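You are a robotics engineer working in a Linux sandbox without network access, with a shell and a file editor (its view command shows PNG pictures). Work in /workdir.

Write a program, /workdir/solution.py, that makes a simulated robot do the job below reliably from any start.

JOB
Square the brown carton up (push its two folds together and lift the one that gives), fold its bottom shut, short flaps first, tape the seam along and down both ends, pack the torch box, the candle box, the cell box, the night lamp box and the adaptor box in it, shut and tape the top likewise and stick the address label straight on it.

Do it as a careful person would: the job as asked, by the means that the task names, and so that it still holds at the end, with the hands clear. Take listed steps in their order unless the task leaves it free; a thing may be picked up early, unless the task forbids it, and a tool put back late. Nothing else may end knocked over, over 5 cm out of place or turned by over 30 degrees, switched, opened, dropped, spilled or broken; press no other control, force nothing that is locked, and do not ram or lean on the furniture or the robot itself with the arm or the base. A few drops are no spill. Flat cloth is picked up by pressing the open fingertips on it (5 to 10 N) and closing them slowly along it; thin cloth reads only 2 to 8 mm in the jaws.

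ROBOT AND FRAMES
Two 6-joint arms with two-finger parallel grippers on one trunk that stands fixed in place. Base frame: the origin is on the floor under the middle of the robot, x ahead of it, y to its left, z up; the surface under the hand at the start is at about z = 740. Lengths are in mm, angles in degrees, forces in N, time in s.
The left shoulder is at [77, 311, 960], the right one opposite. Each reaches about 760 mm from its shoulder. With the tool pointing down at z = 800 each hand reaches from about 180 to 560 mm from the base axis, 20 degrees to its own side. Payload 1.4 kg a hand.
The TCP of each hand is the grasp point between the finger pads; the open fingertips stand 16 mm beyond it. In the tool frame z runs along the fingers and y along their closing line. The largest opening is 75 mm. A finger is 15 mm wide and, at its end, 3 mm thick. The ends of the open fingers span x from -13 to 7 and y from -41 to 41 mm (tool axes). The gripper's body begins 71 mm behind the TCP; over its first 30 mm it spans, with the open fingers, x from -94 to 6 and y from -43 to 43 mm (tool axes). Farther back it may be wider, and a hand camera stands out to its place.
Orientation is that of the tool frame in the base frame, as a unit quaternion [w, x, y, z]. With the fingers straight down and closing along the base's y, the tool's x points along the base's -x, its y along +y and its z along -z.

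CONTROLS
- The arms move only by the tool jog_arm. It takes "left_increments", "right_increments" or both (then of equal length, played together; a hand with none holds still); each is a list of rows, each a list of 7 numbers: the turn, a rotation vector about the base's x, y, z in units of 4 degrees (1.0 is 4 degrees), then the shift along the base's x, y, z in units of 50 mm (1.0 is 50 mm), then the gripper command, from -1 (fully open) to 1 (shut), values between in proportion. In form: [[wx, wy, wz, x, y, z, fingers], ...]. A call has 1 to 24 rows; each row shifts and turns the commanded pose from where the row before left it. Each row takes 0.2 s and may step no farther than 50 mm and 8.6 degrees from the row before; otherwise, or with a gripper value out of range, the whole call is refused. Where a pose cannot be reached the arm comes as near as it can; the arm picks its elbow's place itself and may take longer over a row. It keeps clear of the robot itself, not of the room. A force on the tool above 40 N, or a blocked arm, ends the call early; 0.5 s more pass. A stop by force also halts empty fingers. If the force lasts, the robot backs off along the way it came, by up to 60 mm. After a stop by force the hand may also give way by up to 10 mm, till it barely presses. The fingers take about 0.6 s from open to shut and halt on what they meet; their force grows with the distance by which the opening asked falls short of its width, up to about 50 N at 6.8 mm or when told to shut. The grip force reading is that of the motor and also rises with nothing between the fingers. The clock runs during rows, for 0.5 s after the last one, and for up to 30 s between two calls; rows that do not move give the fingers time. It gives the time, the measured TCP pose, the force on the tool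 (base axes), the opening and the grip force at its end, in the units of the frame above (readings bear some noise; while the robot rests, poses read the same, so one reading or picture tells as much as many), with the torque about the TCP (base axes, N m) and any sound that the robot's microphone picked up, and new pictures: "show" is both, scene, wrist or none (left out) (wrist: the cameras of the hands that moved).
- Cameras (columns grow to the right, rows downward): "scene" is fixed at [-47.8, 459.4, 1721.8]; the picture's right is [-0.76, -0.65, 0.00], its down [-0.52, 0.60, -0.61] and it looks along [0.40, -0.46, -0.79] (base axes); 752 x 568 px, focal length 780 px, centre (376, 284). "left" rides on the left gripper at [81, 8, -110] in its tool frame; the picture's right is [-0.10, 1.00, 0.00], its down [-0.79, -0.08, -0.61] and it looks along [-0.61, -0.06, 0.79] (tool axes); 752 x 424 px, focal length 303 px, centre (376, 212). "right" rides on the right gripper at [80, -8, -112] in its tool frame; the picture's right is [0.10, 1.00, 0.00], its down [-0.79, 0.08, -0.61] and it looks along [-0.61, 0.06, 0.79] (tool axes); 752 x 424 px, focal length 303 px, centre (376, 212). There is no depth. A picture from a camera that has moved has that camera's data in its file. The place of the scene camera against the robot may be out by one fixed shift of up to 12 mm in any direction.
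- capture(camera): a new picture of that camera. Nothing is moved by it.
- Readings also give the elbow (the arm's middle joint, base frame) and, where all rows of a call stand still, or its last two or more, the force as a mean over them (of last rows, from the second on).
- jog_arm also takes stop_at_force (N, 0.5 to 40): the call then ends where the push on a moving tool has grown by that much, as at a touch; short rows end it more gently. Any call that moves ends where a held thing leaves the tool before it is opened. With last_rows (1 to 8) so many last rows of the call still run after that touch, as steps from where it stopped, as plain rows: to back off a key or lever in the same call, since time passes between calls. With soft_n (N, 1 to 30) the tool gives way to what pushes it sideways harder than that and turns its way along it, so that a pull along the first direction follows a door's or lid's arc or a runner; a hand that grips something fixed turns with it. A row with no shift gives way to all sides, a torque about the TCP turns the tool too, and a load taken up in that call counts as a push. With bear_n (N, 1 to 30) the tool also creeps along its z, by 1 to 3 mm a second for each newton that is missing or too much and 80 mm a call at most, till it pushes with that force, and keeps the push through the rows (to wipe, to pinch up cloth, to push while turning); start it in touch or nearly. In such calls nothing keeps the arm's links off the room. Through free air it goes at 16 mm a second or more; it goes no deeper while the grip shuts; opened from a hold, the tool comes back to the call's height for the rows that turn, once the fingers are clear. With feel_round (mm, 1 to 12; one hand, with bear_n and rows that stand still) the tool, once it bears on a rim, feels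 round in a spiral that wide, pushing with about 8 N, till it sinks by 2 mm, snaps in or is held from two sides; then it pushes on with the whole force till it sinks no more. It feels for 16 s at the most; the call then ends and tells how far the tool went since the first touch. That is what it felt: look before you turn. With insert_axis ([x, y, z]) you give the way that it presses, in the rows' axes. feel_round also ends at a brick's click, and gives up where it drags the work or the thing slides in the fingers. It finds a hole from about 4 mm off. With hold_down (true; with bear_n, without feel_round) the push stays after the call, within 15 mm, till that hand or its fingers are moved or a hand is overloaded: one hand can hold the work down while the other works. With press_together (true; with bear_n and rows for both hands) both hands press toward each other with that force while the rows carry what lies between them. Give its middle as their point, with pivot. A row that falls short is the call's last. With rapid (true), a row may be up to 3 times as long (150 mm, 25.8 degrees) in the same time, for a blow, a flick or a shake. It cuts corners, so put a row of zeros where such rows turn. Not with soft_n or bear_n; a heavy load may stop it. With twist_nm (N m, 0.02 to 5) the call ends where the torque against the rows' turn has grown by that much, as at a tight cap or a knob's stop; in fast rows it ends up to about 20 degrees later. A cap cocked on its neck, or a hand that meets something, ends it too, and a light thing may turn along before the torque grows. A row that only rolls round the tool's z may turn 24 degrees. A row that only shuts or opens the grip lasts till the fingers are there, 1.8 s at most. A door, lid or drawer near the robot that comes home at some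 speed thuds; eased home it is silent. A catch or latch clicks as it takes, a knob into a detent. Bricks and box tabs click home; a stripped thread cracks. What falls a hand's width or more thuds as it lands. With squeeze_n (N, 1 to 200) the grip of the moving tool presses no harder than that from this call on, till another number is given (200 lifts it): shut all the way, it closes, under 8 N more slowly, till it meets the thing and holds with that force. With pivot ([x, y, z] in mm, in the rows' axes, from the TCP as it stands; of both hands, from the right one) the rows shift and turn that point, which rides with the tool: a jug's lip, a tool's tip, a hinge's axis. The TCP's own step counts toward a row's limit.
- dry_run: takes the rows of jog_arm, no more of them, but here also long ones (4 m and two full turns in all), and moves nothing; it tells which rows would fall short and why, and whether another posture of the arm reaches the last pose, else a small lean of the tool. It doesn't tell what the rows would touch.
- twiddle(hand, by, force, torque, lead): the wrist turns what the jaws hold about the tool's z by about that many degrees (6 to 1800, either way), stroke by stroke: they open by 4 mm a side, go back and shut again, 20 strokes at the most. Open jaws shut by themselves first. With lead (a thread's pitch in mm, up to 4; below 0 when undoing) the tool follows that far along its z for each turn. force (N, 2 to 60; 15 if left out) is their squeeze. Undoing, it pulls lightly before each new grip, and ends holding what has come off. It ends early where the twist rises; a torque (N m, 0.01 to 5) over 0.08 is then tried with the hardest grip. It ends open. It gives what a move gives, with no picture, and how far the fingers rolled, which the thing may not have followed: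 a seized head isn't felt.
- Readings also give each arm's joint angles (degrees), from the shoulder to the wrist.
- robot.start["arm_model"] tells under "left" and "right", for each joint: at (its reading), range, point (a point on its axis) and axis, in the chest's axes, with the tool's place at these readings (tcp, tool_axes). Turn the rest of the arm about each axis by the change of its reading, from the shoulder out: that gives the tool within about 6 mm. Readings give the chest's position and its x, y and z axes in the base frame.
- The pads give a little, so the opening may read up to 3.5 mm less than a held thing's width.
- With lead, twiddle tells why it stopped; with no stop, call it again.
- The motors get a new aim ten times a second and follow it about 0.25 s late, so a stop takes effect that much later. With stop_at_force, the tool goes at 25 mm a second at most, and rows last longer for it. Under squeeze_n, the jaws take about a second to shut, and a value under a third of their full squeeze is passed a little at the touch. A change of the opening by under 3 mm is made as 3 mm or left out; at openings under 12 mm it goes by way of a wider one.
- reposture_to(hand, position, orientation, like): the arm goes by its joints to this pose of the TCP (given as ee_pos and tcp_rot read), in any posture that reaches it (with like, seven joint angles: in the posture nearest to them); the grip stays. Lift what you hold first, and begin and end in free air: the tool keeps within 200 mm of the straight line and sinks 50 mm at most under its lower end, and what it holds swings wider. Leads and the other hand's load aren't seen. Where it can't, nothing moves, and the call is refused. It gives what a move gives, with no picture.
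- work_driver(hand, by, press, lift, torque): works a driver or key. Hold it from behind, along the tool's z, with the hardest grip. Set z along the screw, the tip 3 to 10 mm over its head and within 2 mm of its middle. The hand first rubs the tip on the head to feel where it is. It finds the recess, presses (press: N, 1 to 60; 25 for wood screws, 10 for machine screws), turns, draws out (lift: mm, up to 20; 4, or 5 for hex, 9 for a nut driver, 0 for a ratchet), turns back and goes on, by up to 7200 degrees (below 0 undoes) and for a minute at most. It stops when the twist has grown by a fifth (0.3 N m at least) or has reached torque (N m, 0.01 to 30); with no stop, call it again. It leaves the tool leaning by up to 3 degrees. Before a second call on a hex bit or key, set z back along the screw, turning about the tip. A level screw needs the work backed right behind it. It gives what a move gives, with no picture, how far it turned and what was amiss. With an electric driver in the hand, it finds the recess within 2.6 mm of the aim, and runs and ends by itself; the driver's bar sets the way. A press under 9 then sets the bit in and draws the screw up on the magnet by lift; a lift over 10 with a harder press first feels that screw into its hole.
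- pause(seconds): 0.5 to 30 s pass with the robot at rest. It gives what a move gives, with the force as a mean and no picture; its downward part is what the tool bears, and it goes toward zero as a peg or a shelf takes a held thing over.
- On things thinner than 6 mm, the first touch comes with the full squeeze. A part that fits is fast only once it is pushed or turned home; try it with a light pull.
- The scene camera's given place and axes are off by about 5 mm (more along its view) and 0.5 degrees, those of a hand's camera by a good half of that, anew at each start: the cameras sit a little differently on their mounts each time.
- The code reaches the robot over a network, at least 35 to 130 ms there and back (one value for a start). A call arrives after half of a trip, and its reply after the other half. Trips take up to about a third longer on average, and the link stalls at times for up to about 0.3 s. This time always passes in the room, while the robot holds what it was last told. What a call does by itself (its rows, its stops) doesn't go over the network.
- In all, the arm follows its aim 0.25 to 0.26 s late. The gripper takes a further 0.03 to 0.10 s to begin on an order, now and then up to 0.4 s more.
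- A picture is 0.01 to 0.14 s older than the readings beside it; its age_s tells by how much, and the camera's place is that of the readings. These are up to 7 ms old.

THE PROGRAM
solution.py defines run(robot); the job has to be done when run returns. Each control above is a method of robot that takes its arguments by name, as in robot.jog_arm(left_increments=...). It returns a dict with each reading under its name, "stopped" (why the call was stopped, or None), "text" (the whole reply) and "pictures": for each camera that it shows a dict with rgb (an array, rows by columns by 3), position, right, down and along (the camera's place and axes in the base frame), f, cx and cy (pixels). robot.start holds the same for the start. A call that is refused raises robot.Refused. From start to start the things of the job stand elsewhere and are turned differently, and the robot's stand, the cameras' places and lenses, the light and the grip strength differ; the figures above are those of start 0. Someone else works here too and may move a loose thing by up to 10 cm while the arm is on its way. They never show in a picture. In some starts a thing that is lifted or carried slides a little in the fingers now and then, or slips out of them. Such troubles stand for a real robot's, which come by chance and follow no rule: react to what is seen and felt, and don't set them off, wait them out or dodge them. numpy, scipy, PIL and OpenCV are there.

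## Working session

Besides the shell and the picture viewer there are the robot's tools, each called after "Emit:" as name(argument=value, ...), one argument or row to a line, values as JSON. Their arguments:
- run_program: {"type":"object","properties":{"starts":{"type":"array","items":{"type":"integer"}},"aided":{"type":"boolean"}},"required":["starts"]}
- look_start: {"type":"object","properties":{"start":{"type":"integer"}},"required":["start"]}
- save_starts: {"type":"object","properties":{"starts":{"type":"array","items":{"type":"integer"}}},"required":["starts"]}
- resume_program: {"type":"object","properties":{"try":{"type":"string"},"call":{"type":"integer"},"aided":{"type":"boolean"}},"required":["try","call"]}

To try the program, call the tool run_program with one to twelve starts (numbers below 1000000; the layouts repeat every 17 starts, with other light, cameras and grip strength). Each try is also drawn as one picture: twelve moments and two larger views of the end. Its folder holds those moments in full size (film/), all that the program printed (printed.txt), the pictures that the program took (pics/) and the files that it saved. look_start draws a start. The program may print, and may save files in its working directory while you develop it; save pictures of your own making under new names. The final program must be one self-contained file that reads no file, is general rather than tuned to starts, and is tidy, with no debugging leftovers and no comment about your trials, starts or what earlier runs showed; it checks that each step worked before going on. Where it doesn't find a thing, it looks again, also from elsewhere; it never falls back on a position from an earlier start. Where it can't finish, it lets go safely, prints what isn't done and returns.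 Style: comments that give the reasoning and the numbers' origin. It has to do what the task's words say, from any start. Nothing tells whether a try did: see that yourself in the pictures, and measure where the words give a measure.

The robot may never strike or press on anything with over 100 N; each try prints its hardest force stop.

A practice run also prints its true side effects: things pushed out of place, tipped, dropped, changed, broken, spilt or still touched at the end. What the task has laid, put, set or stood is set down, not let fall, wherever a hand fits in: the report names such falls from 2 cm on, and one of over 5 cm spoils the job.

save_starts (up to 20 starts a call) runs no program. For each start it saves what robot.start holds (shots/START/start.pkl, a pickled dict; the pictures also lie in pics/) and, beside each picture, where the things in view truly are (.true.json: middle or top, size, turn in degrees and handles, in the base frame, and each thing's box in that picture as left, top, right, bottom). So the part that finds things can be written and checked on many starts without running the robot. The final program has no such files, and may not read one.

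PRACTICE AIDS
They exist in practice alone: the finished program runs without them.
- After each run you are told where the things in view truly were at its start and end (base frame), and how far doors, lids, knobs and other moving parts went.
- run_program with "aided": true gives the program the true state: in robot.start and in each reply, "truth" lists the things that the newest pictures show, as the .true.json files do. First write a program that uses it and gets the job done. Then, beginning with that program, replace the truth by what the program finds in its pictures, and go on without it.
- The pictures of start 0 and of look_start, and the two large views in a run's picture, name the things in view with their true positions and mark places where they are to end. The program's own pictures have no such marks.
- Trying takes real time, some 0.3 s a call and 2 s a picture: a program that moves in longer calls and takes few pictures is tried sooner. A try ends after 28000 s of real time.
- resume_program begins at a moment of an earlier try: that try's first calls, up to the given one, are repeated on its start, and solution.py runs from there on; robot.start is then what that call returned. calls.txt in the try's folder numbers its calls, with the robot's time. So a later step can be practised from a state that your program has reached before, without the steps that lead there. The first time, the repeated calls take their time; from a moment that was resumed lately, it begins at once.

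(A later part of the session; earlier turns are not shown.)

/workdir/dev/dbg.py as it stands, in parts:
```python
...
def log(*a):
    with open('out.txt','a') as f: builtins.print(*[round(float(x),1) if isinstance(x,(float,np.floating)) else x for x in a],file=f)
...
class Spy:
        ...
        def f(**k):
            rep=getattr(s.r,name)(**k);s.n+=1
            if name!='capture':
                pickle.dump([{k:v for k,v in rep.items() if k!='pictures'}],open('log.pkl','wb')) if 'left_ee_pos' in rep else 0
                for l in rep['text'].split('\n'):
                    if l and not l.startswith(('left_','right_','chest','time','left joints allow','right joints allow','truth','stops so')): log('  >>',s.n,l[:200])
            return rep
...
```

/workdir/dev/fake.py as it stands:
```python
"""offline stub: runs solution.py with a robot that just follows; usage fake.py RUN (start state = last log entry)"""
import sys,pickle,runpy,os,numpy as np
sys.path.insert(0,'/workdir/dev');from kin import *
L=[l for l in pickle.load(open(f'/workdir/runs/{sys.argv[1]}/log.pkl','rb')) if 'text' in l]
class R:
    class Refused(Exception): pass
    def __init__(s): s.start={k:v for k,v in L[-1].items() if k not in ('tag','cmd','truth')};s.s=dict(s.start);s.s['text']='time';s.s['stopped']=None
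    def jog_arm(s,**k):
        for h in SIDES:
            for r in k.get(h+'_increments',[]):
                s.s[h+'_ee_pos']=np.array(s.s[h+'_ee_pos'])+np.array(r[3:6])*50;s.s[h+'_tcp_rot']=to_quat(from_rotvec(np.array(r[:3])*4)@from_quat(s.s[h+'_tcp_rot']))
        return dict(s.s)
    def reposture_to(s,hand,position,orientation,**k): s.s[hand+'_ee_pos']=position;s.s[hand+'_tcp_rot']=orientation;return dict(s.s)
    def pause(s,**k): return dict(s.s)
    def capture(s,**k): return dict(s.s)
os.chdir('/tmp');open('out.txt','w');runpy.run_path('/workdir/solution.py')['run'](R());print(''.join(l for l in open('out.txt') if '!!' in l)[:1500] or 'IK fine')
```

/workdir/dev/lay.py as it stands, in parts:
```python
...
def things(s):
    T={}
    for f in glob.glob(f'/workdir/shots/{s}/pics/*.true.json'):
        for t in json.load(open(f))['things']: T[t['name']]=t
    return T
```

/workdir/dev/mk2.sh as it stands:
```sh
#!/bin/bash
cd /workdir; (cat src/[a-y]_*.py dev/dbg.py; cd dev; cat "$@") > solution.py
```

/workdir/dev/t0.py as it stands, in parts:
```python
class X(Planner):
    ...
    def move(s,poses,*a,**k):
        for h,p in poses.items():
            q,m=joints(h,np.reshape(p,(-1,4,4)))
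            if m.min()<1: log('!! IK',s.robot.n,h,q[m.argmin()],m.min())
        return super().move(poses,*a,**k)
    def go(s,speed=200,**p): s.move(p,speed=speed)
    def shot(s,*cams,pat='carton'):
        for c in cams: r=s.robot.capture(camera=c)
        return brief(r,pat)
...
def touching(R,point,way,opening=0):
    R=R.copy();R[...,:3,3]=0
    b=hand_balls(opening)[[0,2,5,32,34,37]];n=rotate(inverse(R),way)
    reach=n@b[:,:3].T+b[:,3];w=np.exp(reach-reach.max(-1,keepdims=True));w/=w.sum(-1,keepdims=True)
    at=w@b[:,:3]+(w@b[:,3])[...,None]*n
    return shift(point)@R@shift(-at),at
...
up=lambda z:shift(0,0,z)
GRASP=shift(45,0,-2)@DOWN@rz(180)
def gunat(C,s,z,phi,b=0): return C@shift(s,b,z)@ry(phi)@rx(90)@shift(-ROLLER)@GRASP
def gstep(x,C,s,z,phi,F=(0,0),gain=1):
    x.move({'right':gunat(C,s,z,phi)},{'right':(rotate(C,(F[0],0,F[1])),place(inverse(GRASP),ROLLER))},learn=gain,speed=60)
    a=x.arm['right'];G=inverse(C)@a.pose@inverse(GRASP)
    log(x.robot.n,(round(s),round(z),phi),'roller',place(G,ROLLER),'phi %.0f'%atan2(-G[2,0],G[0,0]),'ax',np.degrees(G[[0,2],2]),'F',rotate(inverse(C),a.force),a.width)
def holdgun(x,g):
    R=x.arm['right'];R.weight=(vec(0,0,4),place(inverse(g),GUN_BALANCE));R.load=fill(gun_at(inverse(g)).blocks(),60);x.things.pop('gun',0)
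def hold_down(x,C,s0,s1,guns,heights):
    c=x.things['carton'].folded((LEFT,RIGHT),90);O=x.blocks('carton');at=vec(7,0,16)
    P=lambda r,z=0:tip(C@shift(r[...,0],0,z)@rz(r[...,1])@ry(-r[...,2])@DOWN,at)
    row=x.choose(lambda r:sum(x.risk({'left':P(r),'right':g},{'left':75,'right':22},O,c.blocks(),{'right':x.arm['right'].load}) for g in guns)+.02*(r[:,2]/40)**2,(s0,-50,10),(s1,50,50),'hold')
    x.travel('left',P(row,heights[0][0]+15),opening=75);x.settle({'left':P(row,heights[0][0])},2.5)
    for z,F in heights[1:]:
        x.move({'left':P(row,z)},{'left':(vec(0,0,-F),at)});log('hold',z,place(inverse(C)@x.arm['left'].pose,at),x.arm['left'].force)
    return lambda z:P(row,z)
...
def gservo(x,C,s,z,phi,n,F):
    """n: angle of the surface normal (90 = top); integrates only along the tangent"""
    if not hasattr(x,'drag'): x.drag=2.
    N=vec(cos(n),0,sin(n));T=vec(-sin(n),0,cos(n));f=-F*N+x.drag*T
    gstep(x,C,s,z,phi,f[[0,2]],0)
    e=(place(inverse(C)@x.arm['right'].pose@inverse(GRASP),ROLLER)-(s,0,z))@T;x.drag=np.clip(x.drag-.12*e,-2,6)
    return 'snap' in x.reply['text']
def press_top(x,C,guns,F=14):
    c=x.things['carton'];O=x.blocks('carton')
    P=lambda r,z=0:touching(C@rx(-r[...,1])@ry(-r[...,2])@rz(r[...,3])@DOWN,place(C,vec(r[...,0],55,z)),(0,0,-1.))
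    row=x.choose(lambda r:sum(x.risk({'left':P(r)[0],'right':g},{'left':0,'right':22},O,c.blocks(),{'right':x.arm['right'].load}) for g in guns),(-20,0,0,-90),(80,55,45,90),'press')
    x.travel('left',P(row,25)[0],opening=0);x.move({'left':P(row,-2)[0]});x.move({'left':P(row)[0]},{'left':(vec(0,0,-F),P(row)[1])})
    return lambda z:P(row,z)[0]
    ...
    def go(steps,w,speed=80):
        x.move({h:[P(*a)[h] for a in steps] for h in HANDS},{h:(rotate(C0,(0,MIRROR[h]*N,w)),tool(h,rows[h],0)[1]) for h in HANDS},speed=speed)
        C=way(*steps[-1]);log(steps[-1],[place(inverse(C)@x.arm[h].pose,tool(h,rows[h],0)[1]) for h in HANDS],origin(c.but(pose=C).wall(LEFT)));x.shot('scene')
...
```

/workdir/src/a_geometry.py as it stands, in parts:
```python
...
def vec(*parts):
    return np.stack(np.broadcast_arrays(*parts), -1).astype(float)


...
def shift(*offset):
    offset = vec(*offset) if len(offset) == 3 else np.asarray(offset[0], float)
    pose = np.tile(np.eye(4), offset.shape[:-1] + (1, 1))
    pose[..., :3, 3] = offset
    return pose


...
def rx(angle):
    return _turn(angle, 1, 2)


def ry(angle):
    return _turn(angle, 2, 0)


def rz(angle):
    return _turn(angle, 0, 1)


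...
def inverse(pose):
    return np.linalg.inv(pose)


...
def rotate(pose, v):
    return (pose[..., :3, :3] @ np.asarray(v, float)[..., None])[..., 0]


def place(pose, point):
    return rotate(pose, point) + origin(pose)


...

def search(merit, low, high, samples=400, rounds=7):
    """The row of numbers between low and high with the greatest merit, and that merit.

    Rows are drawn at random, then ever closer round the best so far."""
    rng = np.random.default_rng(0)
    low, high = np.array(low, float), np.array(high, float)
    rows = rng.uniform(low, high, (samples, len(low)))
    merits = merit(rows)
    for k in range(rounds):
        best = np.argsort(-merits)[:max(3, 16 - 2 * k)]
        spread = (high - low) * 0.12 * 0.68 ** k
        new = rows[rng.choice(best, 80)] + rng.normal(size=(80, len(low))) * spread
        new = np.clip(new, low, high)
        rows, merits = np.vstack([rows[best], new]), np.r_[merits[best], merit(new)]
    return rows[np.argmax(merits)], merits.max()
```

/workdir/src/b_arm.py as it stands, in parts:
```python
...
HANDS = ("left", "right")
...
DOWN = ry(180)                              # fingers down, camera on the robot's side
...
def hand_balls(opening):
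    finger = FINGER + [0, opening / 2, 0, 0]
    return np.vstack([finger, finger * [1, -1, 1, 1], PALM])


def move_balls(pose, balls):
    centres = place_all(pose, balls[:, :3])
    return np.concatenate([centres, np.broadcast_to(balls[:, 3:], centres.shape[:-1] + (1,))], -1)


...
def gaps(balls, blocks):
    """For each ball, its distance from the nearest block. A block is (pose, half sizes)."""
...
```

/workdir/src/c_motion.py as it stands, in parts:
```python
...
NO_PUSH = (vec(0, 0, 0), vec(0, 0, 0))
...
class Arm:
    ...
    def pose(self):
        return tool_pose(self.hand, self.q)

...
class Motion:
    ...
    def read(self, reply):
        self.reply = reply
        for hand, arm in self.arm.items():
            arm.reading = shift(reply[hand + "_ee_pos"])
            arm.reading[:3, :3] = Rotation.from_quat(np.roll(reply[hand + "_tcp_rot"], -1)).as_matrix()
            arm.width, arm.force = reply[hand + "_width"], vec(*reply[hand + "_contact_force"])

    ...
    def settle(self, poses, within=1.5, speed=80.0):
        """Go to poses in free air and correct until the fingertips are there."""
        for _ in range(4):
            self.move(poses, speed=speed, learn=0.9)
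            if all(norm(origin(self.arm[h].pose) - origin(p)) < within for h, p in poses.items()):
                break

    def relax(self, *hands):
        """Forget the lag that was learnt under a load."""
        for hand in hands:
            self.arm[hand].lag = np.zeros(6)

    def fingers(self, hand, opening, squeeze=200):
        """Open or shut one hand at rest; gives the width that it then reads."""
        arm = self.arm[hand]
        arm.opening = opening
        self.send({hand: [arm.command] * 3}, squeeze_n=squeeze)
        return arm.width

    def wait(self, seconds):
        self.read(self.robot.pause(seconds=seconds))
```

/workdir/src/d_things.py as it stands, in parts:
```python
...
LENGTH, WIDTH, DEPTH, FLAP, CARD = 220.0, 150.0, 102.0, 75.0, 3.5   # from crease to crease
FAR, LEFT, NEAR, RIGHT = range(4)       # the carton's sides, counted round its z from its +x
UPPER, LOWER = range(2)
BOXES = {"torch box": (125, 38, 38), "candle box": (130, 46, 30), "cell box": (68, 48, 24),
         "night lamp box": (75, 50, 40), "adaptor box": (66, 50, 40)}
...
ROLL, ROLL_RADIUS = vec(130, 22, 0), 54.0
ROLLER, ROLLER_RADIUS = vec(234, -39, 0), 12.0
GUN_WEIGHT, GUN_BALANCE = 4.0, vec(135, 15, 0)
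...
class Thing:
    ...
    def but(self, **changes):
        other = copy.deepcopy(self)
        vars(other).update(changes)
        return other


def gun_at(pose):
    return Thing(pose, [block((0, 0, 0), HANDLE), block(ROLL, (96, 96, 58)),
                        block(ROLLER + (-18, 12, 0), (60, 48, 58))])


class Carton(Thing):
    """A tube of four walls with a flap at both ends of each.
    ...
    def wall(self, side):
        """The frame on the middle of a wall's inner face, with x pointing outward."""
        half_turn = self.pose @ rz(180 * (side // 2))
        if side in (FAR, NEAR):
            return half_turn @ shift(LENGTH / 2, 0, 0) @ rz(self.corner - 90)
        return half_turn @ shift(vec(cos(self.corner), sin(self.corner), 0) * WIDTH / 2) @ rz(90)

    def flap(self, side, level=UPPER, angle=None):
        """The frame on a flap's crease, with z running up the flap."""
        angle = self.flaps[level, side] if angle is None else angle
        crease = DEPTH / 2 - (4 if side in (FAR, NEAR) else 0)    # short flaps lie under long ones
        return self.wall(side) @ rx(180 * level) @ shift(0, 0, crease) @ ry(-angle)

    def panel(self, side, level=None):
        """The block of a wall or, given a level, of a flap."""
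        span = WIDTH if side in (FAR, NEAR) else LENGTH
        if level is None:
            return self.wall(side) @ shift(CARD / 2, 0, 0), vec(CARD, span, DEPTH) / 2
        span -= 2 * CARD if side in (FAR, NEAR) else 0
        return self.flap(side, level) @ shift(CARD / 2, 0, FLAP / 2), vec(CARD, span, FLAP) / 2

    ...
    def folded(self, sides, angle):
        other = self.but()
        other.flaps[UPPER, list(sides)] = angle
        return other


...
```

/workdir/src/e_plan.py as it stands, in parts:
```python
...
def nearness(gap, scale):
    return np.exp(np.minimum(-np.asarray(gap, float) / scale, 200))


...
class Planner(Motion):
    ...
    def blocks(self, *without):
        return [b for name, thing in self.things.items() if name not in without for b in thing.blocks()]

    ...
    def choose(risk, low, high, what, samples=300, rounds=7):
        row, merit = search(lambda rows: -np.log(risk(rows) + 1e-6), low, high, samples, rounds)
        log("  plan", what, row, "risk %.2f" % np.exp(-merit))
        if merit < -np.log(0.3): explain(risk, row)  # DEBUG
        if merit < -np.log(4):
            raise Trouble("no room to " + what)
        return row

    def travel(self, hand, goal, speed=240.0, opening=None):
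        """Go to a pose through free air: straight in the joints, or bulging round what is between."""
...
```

View /tmp/m.png

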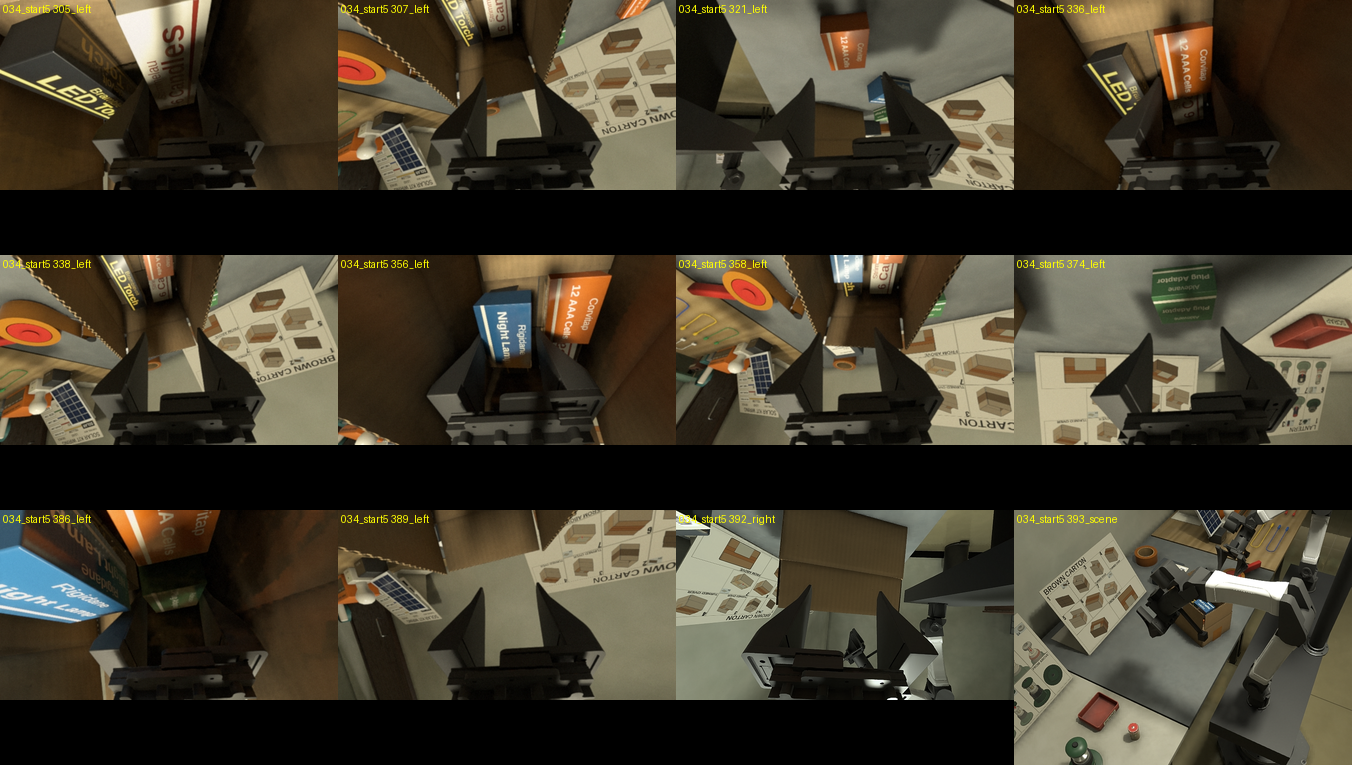

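```bash
cd /workdir
cut -c1-200 dev/e18.py | head -24; cat > dev/t1.py <<'E'
class Pusher:
    def __init__(s,hand,c,side,row,last): s.hand,s.c,s.side,s.row,s.last,s.F=hand,c,side,row,last,4.
    def tool(s,t,out=0):
        r=s.row;f=s.c.flap(s.side,angle=t);u=t/s.last
        R=s.c.wall(s.side)@ry(r[...,0]+(r[...,1]-r[...,0])*u)@rx(r[...,2]+(r[...,3]-r[...,2])*u)@rz(r[...,4])@DOWN
        return touching(R,place(f,vec(CARD+out,r[...,5],np.interp(t,(0,25,70,150),(64,63,54,48)))),-f[:3,0])
def pushers(x,sides,lasts,extra=lambda P:0):
    c=x.things['carton'];O=x.blocks('carton');mk=lambda r:[Pusher(h,c,sd,r[...,6*i:6*i+6],l) for i,(h,sd,l) in enumerate(zip(HANDS,sides,lasts))]
    def risk(r):
        P=mk(r);tot=extra(P)
        for u,out in ((0,20),(.35,0),(.65,0),(1,0)):
            k=c.but();k.flaps[UPPER,list(sides)]=u*vec(*lasts);T=[(sd,UPPER) for sd in sides];tools={p.hand:p.tool(u*p.last,out)[0] for p in P}
            tot=tot+x.risk(tools,0,O+k.blocks(T),[k.panel(*p) for p in T])
            for p in P: tot=tot+nearness(-(tools[p.hand][...,:3,2]@k.flap(p.side)[:3,0])-.5,.08)+nearness(gaps(move_balls(tools[p.hand],hand_balls(0)[np.r_[14:32,46:64]]),[k.panel(p.side,UPPER)]).min(-1),2)
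        return tot+.02*((r[:,5]/30)**2+(r[:,11]/30)**2)
    return mk(x.choose(risk,[25,-25,-40,-40,-180,-25]*2,[60,45,40,40,180,25]*2,'fold',1200,12))
def meet(x,P):
    for p in P: x.travel(p.hand,p.tool(0,25)[0],opening=0)
    x.settle({p.hand:p.tool(0,3)[0] for p in P},2.5)
def push(x,P,angles):
    c=x.things['carton']
    for t in angles:
        x.move({p.hand:p.tool(t)[0] for p in P},{p.hand:(rotate(c.flap(p.side,angle=t),(-p.F,0,-np.interp(t,(20,50),(2,0)))),p.tool(t)[1]) for p in P},speed=60);o=[]
        for p in P:
            T,at=p.tool(t);e=rotate(inverse(c.flap(p.side,angle=t)),place(x.arm[p.hand].pose,at)-place(T,at));p.F=np.clip(p.F+.3*e[0],2,10);o+=[p.hand[0],e,p.F];c.flaps[UPPER,p.side]=t
        log(t,*o)
def leave(x,P,rest):
    c=x.things['carton'];t=c.flaps[UPPER,P[0].side]
    x.move({p.hand:[p.tool(a,3)[0] for a in ((t+rest)/2,rest)]+[up(35)@p.tool(rest,15)[0]] for p in P},speed=100)
    for p in P: c.flaps[UPPER,p.side]=rest
E
cat > dev/e29.py <<'E'
def run(robot):
    x = X(robot);L,R=x.arm['left'],x.arm['right']
    for n in BOXES: del x.things[n]
    c=x.things['carton']=Carton(shift(414,-22,792.5)@rz(-24),92);c.flaps[LOWER]=90
    x.things['gun']=gun_at(shift(338,-441,769)@rz(60))
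    c.flaps[UPPER,[0,2]]=90;LP=pushers(x,(LEFT,RIGHT),(89,89));c.flaps[UPPER]=0
    def extra(P):
        k=c.folded([LEFT],50)
        return sum(x.risk({'left':LP[0].tool(t,o)[0],'right':P[1].tool(98)[0]},0,[]) for t,o in ((0,25),(50,0)))+x.risk({'right':P[1].tool(98)[0]},0,[k.panel(LEFT,UPPER)],alone=True)
    SP=pushers(x,(NEAR,FAR),(150,98),extra)
    x.travel('right',shift(330,-400,1000)@ry(-30)@DOWN,opening=0)
    meet(x,SP);push(x,SP,(6,20,40,60,80,96));x.move({'right':SP[1].tool(100)[0]},{'right':(vec(0,0,-11),SP[1].tool(100)[1])});x.shot('right')
    push(x,SP[:1],(112,128,140,149));x.shot('left');x.wait(6);leave(x,SP[:1],88);x.shot('left')
    meet(x,LP[:1]);push(x,LP[:1],(4,12,25,38,48));x.shot('right')
    leave(x,SP[1:],86);meet(x,LP[1:]);x.shot('scene');push(x,LP[1:],(4,12,25,38,48));x.shot('scene')
    push(x,LP,(60,72,82,89));x.wait(6);leave(x,LP,50);x.shot('scene')
E
dev/mk2.sh t0.py t1.py e29.py; time timeout 200 python dev/fake.py 034_start5 2>&1 | tail -2; grep -E 'plan|why' /tmp/out.txt
```

```text
def run(robot):
    x = X(robot);anchor(x)
    A=rz(83);c=np.array([386,4,917.])
    W=lambda a,b,z: c+A@[a,b,z]
    RR=tool(A@[.35,-.12,-.9],x=A@[-1,0,0]);RL=tool(A@[-.35,-.12,-.9],x=A@[1,0,0])
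    def arc(s,t,F,r=60):
        at=np.array((np.interp(t,[100,120],[-13,7]),0,16))
        t=np.radians(t);n=np.array([-s*np.cos(t),0,-np.sin(t)])
        return tip(W(*(np.array([s*(110-r*np.sin(t)),0,-4+r*np.cos(t)])-3.5*n)),RL if s>0 else RR,at),A@n*F,at
    def fold(ts,*a,**k): servo(x,[dict(right=arc(-1,t,*a),left=arc(1,t,*a)) for t in ts],log=True,**k);'show' in k and brief(x)
    fold((50,),0);fold((75,100),3);fold((120,135,150),4,48,show='scene');robot.pause(seconds=8);fold((150,),4,48,show='scene')
    del x.I;fold((120,90,50),0,50,show='scene')
    x.go(right=(x.cmd['right'][0]+[0,-20,90],x.cmd['right'][1]),left=[(x.cmd['left'][0]+[0,20,90],x.cmd['left'][1])])
    x.go(left=jpath(x,'left',tip([400,200,1020],rz(-30)@ry(-40)@DOWN)))
    G=lambda z:(W(0,77,z),A@ry(-30)@DOWN)
    x.go(right=jpath(x,'right',G(115)),gr=40);x.go(right=G(62));x.go(gr=0,hold=3,tag='pinch');x.go(right=G(100))
    A=rz(12);c=np.array([410,-100,917.])
    x.go(right=jpath(x,'right',G(100)));x.go(right=G(60),v=40);x.go(gr=40,hold=3);x.go(right=G(115),show='scene');T=brief(x)
    if abs(T['brown carton']['yaw']+168)<10: A=rz(T['brown carton']['yaw']+180);c=np.array(T['brown carton']['centre'])+A@[0,-77,51]
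    RR=A@rx(25)@ry(-15)@DOWN;RL=A@rx(-30)@ry(-15)@DOWN;at=np.array((-3,0,16))
    def arc(s,t,F,r=55,out=6.5):
        t=np.radians(t);n=np.array([0,-s*np.cos(t),-np.sin(t)])
        return tip(W(*(np.array([0,s*(75-r*np.sin(t)),r*np.cos(t)])-out*n)),RL if s>0 else RR,at),A@n*F,at
    x.go(right=jpath(x,'right',arc(-1,0,0,110,40)[0]),left=jpath(x,'left',arc(1,0,0,110,40)[0]),gr=0);del x.I
    raise Trouble("no room to " + what)
<run_path>.Trouble: no room to fold
  plan fold [ 55.8  11.3 -14.1 -26.7 -53.2 -13.6  58.2  31.3 -15.4  13.2  99.1   6.8] risk 0.09
  plan fold [ 39.1  -2.6  -2.3  28.8  65.5   3.9  28.7  13.6  35.7  10.  153.9  -9.4] risk 9.40
     why | | | | | | | joint4 risk0.080 risk0.08-0 | | | | | palm-4 | pair7 risk0.08-0
real	0m3.333s
user	0m3.109s
sys	0m0.259s
```

```bash
cd /workdir && python - <<'E'
s=open('src/a_geometry.py').read()
a=s.index('def search')
s=s[:a]+'''def search(merit, low, high, samples=400, rounds=7, seed=0):
    """The row of numbers between low and high with the greatest merit, and that merit.

    Rows are drawn at random; then the best so far are crossed, and varied less and less."""
    rng = np.random.default_rng(seed)
    low, high = np.array(low, float), np.array(high, float)
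    rows = rng.uniform(low, high, (samples, len(low)))
    merits = np.concatenate([merit(part) for part in np.array_split(rows, 1 + samples // 300)])
    shape = (80, len(low))
    for done in np.linspace(0, 1, rounds):
        best = np.argsort(-merits)[:int(18 - 15 * done ** 0.5)]
        crossed = np.arange(len(low)) < rng.integers(1, 3 * len(low), (shape[0], 1))
        new = np.where(crossed, rows[rng.choice(best, shape[0])], rows[rng.choice(best, shape[0])])
        varied = rng.random(shape) < 3.5 / len(low)
        new = np.clip(new + varied * rng.normal(size=shape) * (high - low) * 0.2 * 0.1 ** done, low, high)
        rows, merits = np.vstack([rows[best], new]), np.r_[merits[best], merit(new)]
    return rows[np.argmax(merits)], merits.max()


'''
open('src/a_geometry.py','w').write(s)
E
sed -i 's/-\.5,\.08)/-.1,.05)/; s/k.flaps\[UPPER,list(sides)\]=u\*vec(\*lasts)/k.flaps[UPPER,list(sides)]=np.minimum(u*max(lasts),lasts)/; s/p.tool(u\*p.last,out)/p.tool(k.flaps[UPPER,p.side],out)/; s/(r\[:,11\]\/30)\*\*2)/(r[:,11]\/30)**2)+.01*((r[:,[2,3,8,9]]\/30)**2).sum(1)/' dev/t1.py
dev/mk2.sh t0.py t1.py e29.py; time timeout 200 python dev/fake.py 034_start5 2>&1 | tail -2; grep -E 'plan|why' /tmp/out.txt
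```

```text
IK fine
  plan fold [  43.5   39.6  -12.7   -4.4 -107.     0.    38.6   29.    -0.2   -0.7   93.4   -0.4] risk 0.00
  plan fold [ 36.6  11.9   9.6  19.4 151.    9.8  25.   17.6  40.   24.4 103.3 -16.3] risk 0.44
     why | | | | | | | joint6 | | | | | |
  plan move the arm [ 2.  -8.5  3.   8.4 -6.7  1.5] risk 0.02
  plan move the arm [ -0.7 -10.3  -2.   -2.4  -8.6   6.2] risk 0.02
  plan move the arm [-3.  -0.9 -9.9  0.8  5.9 -8. ] risk 0.04
real	0m5.676s
user	0m4.848s
sys	0m0.592s
```

```bash
cd /workdir && sed -i 's/vec(234, -39, 0), 12.0/vec(235.5, -36.5, 0), 12.0/' src/d_things.py && cat >> dev/e29.py <<'E'
    x.travel('left',shift(400,250,1020)@ry(-40)@DOWN,opening=75)
    H2=x.things['gun'].pose
    x.travel('right',up(60)@H2@GRASP,opening=75);x.settle({'right':H2@GRASP});log(x.fingers('right',0))
    C=c.pose@up(52.75);holdgun(x,GRASP);x.go(60,right=up(60)@R.pose)
    x.travel('right',gunat(C,150,0,85),150);x.shot('right',pat='gun')
    P=hold_down(x,C,-75,-40,[gunat(C,126,-50,85),gunat(C,60,12,72)],((58,0),(35,5),(18,10),(0,16)))
    gstep(x,C,138,-45,85)
    for z in (-45,-28,-12): gstep(x,C,125.5,z,85,(-3.5,0),0)
    gstep(x,C,128,-12,85,(0,0),0);gstep(x,C,128,12,80,(0,0),0);gstep(x,C,104,18,75,(0,0),0)
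    for s in (104,80,60): gservo(x,C,s,12,72,90,8)
    x.go(left=P(30));c.flaps[UPPER]=90
    P=press_top(x,C,[R.pose,gunat(C,-40,12,55),gunat(C,-126,-45,40),gunat(C,-145,-22,40)],16)
    for s,phi in ((20,62),(-25,55),(-60,55),(-85,50),(-103,46)): gservo(x,C,s,12,phi,90,7)
    gstep(x,C,-103,16,42,(0,0),0);gstep(x,C,-136,16,40,(0,0),0);gstep(x,C,-138,-22,40,(0,0),1)
    for z in (-20,-35,-50): gstep(x,C,-126,z,40,(3.5,0),0)
    gstep(x,C,-150,-50,50,(0,0),0);gstep(x,C,-160,20,75,(0,0),0);gstep(x,C,-160,60,75,(0,0),0);gstep(x,C,-160,100,75,(0,0),0)
    x.go(left=P(40));x.travel('left',shift(400,300,1020)@ry(-40)@DOWN,opening=75)
    x.travel('right',up(50)@H2@GRASP,150);x.settle({'right':up(15)@H2@GRASP});x.go(40,right=H2@GRASP);R.weight=NO_PUSH;R.load=None;x.relax('right');x.go(40,right=H2@GRASP);x.fingers('right',75);x.go(right=up(70)@H2@GRASP);x.things['gun']=gun_at(H2);x.shot('scene')
    Lb=x.things['feeder'].pose;O=x.blocks('feeder')
    G=lambda r:shift(-49,0,0)@rz(r[...,0])@ry(95)@rz(90+180*np.round(r[...,1]))
    r=x.choose(lambda r:sum(x.risk({'right':Lb@G(r)@shift(0,0,-d)},30,O) for d in (0,50))+.01*(r[:,0]/30)**2,(-50,0),(50,1),'label');T=Lb@G(r)
    x.travel('right',T@shift(0,0,-50),opening=25);x.shot('right',pat='label');x.settle({'right':T});log(x.fingers('right',0));x.shot('right',pat='label')
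    x.go(40,right=up(25)@T);x.shot('right',pat='label');log(R.force,R.width);x.go(60,right=up(90)@T);x.shot('right','scene',pat='label');x.go(60,right=up(200)@T);x.shot('right','scene',pat='label');log(R.force,R.width)
E
dev/mk2.sh t0.py t1.py e29.py; time timeout 200 python dev/fake.py 034_start5 2>&1 | tail -2; grep -E 'plan [^m]|why' /tmp/out.txt
```

```text
IK fine
  plan fold [  43.5   39.6  -12.7   -4.4 -107.     0.    38.6   29.    -0.2   -0.7   93.4   -0.4] risk 0.00
  plan fold [ 36.6  11.9   9.6  19.4 151.    9.8  25.   17.6  40.   24.4 103.3 -16.3] risk 0.44
     why | | | | | | | joint6 | | | | | |
  plan hold [-75.  -17.9  27. ] risk 0.01
  plan press [ 80.   43.8  22.6 -27.4] risk 3.50
     why | | | | | | joint1 arm14 | | joint5 palm2 arm-5
  plan label [50.   0.3] risk 0.59
     why | palm8 arm10 | arm15
real	0m8.505s
user	0m7.841s
sys	0m0.688s
```

```bash
cd /workdir; ls; ls src dev; wc -l src/* dev/t0.py dev/t1.py dev/e29.py
```

```text
dev
pics
runs
shots
solution.py
src
start0
dev:
cal1.py
cal2.py
cal3.py
cal3b.py
dbg.py
e1.py
e10.py
e11.py
e12.py
e13.py
e14.py
e15.py
e16.py
e17.py
e18.py
e19.py
e2.py
e20.py
e21.py
e22.py
e23.py
e24.py
e25.py
e26.py
e27.py
e28.py
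e29.py
e3.py
e4.py
e5.py
e6.py
e7.py
e8.py
e9.py
fake.py
fs.py
fs2.py
geo.py
kin.py
last.sh
lay.py
lib.py
mk.sh
mk2.sh
mont.py
off5.py
t0.py
t1.py
tapesearch.py
ts2.py
xlib.py

src:
a_geometry.py
b_arm.py
c_motion.py
d_things.py
e_plan.py
  124 src/a_geometry.py
  118 src/b_arm.py
  159 src/c_motion.py
   99 src/d_things.py
  103 src/e_plan.py
  171 dev/t0.py
   30 dev/t1.py
   39 dev/e29.py
  843 total
```

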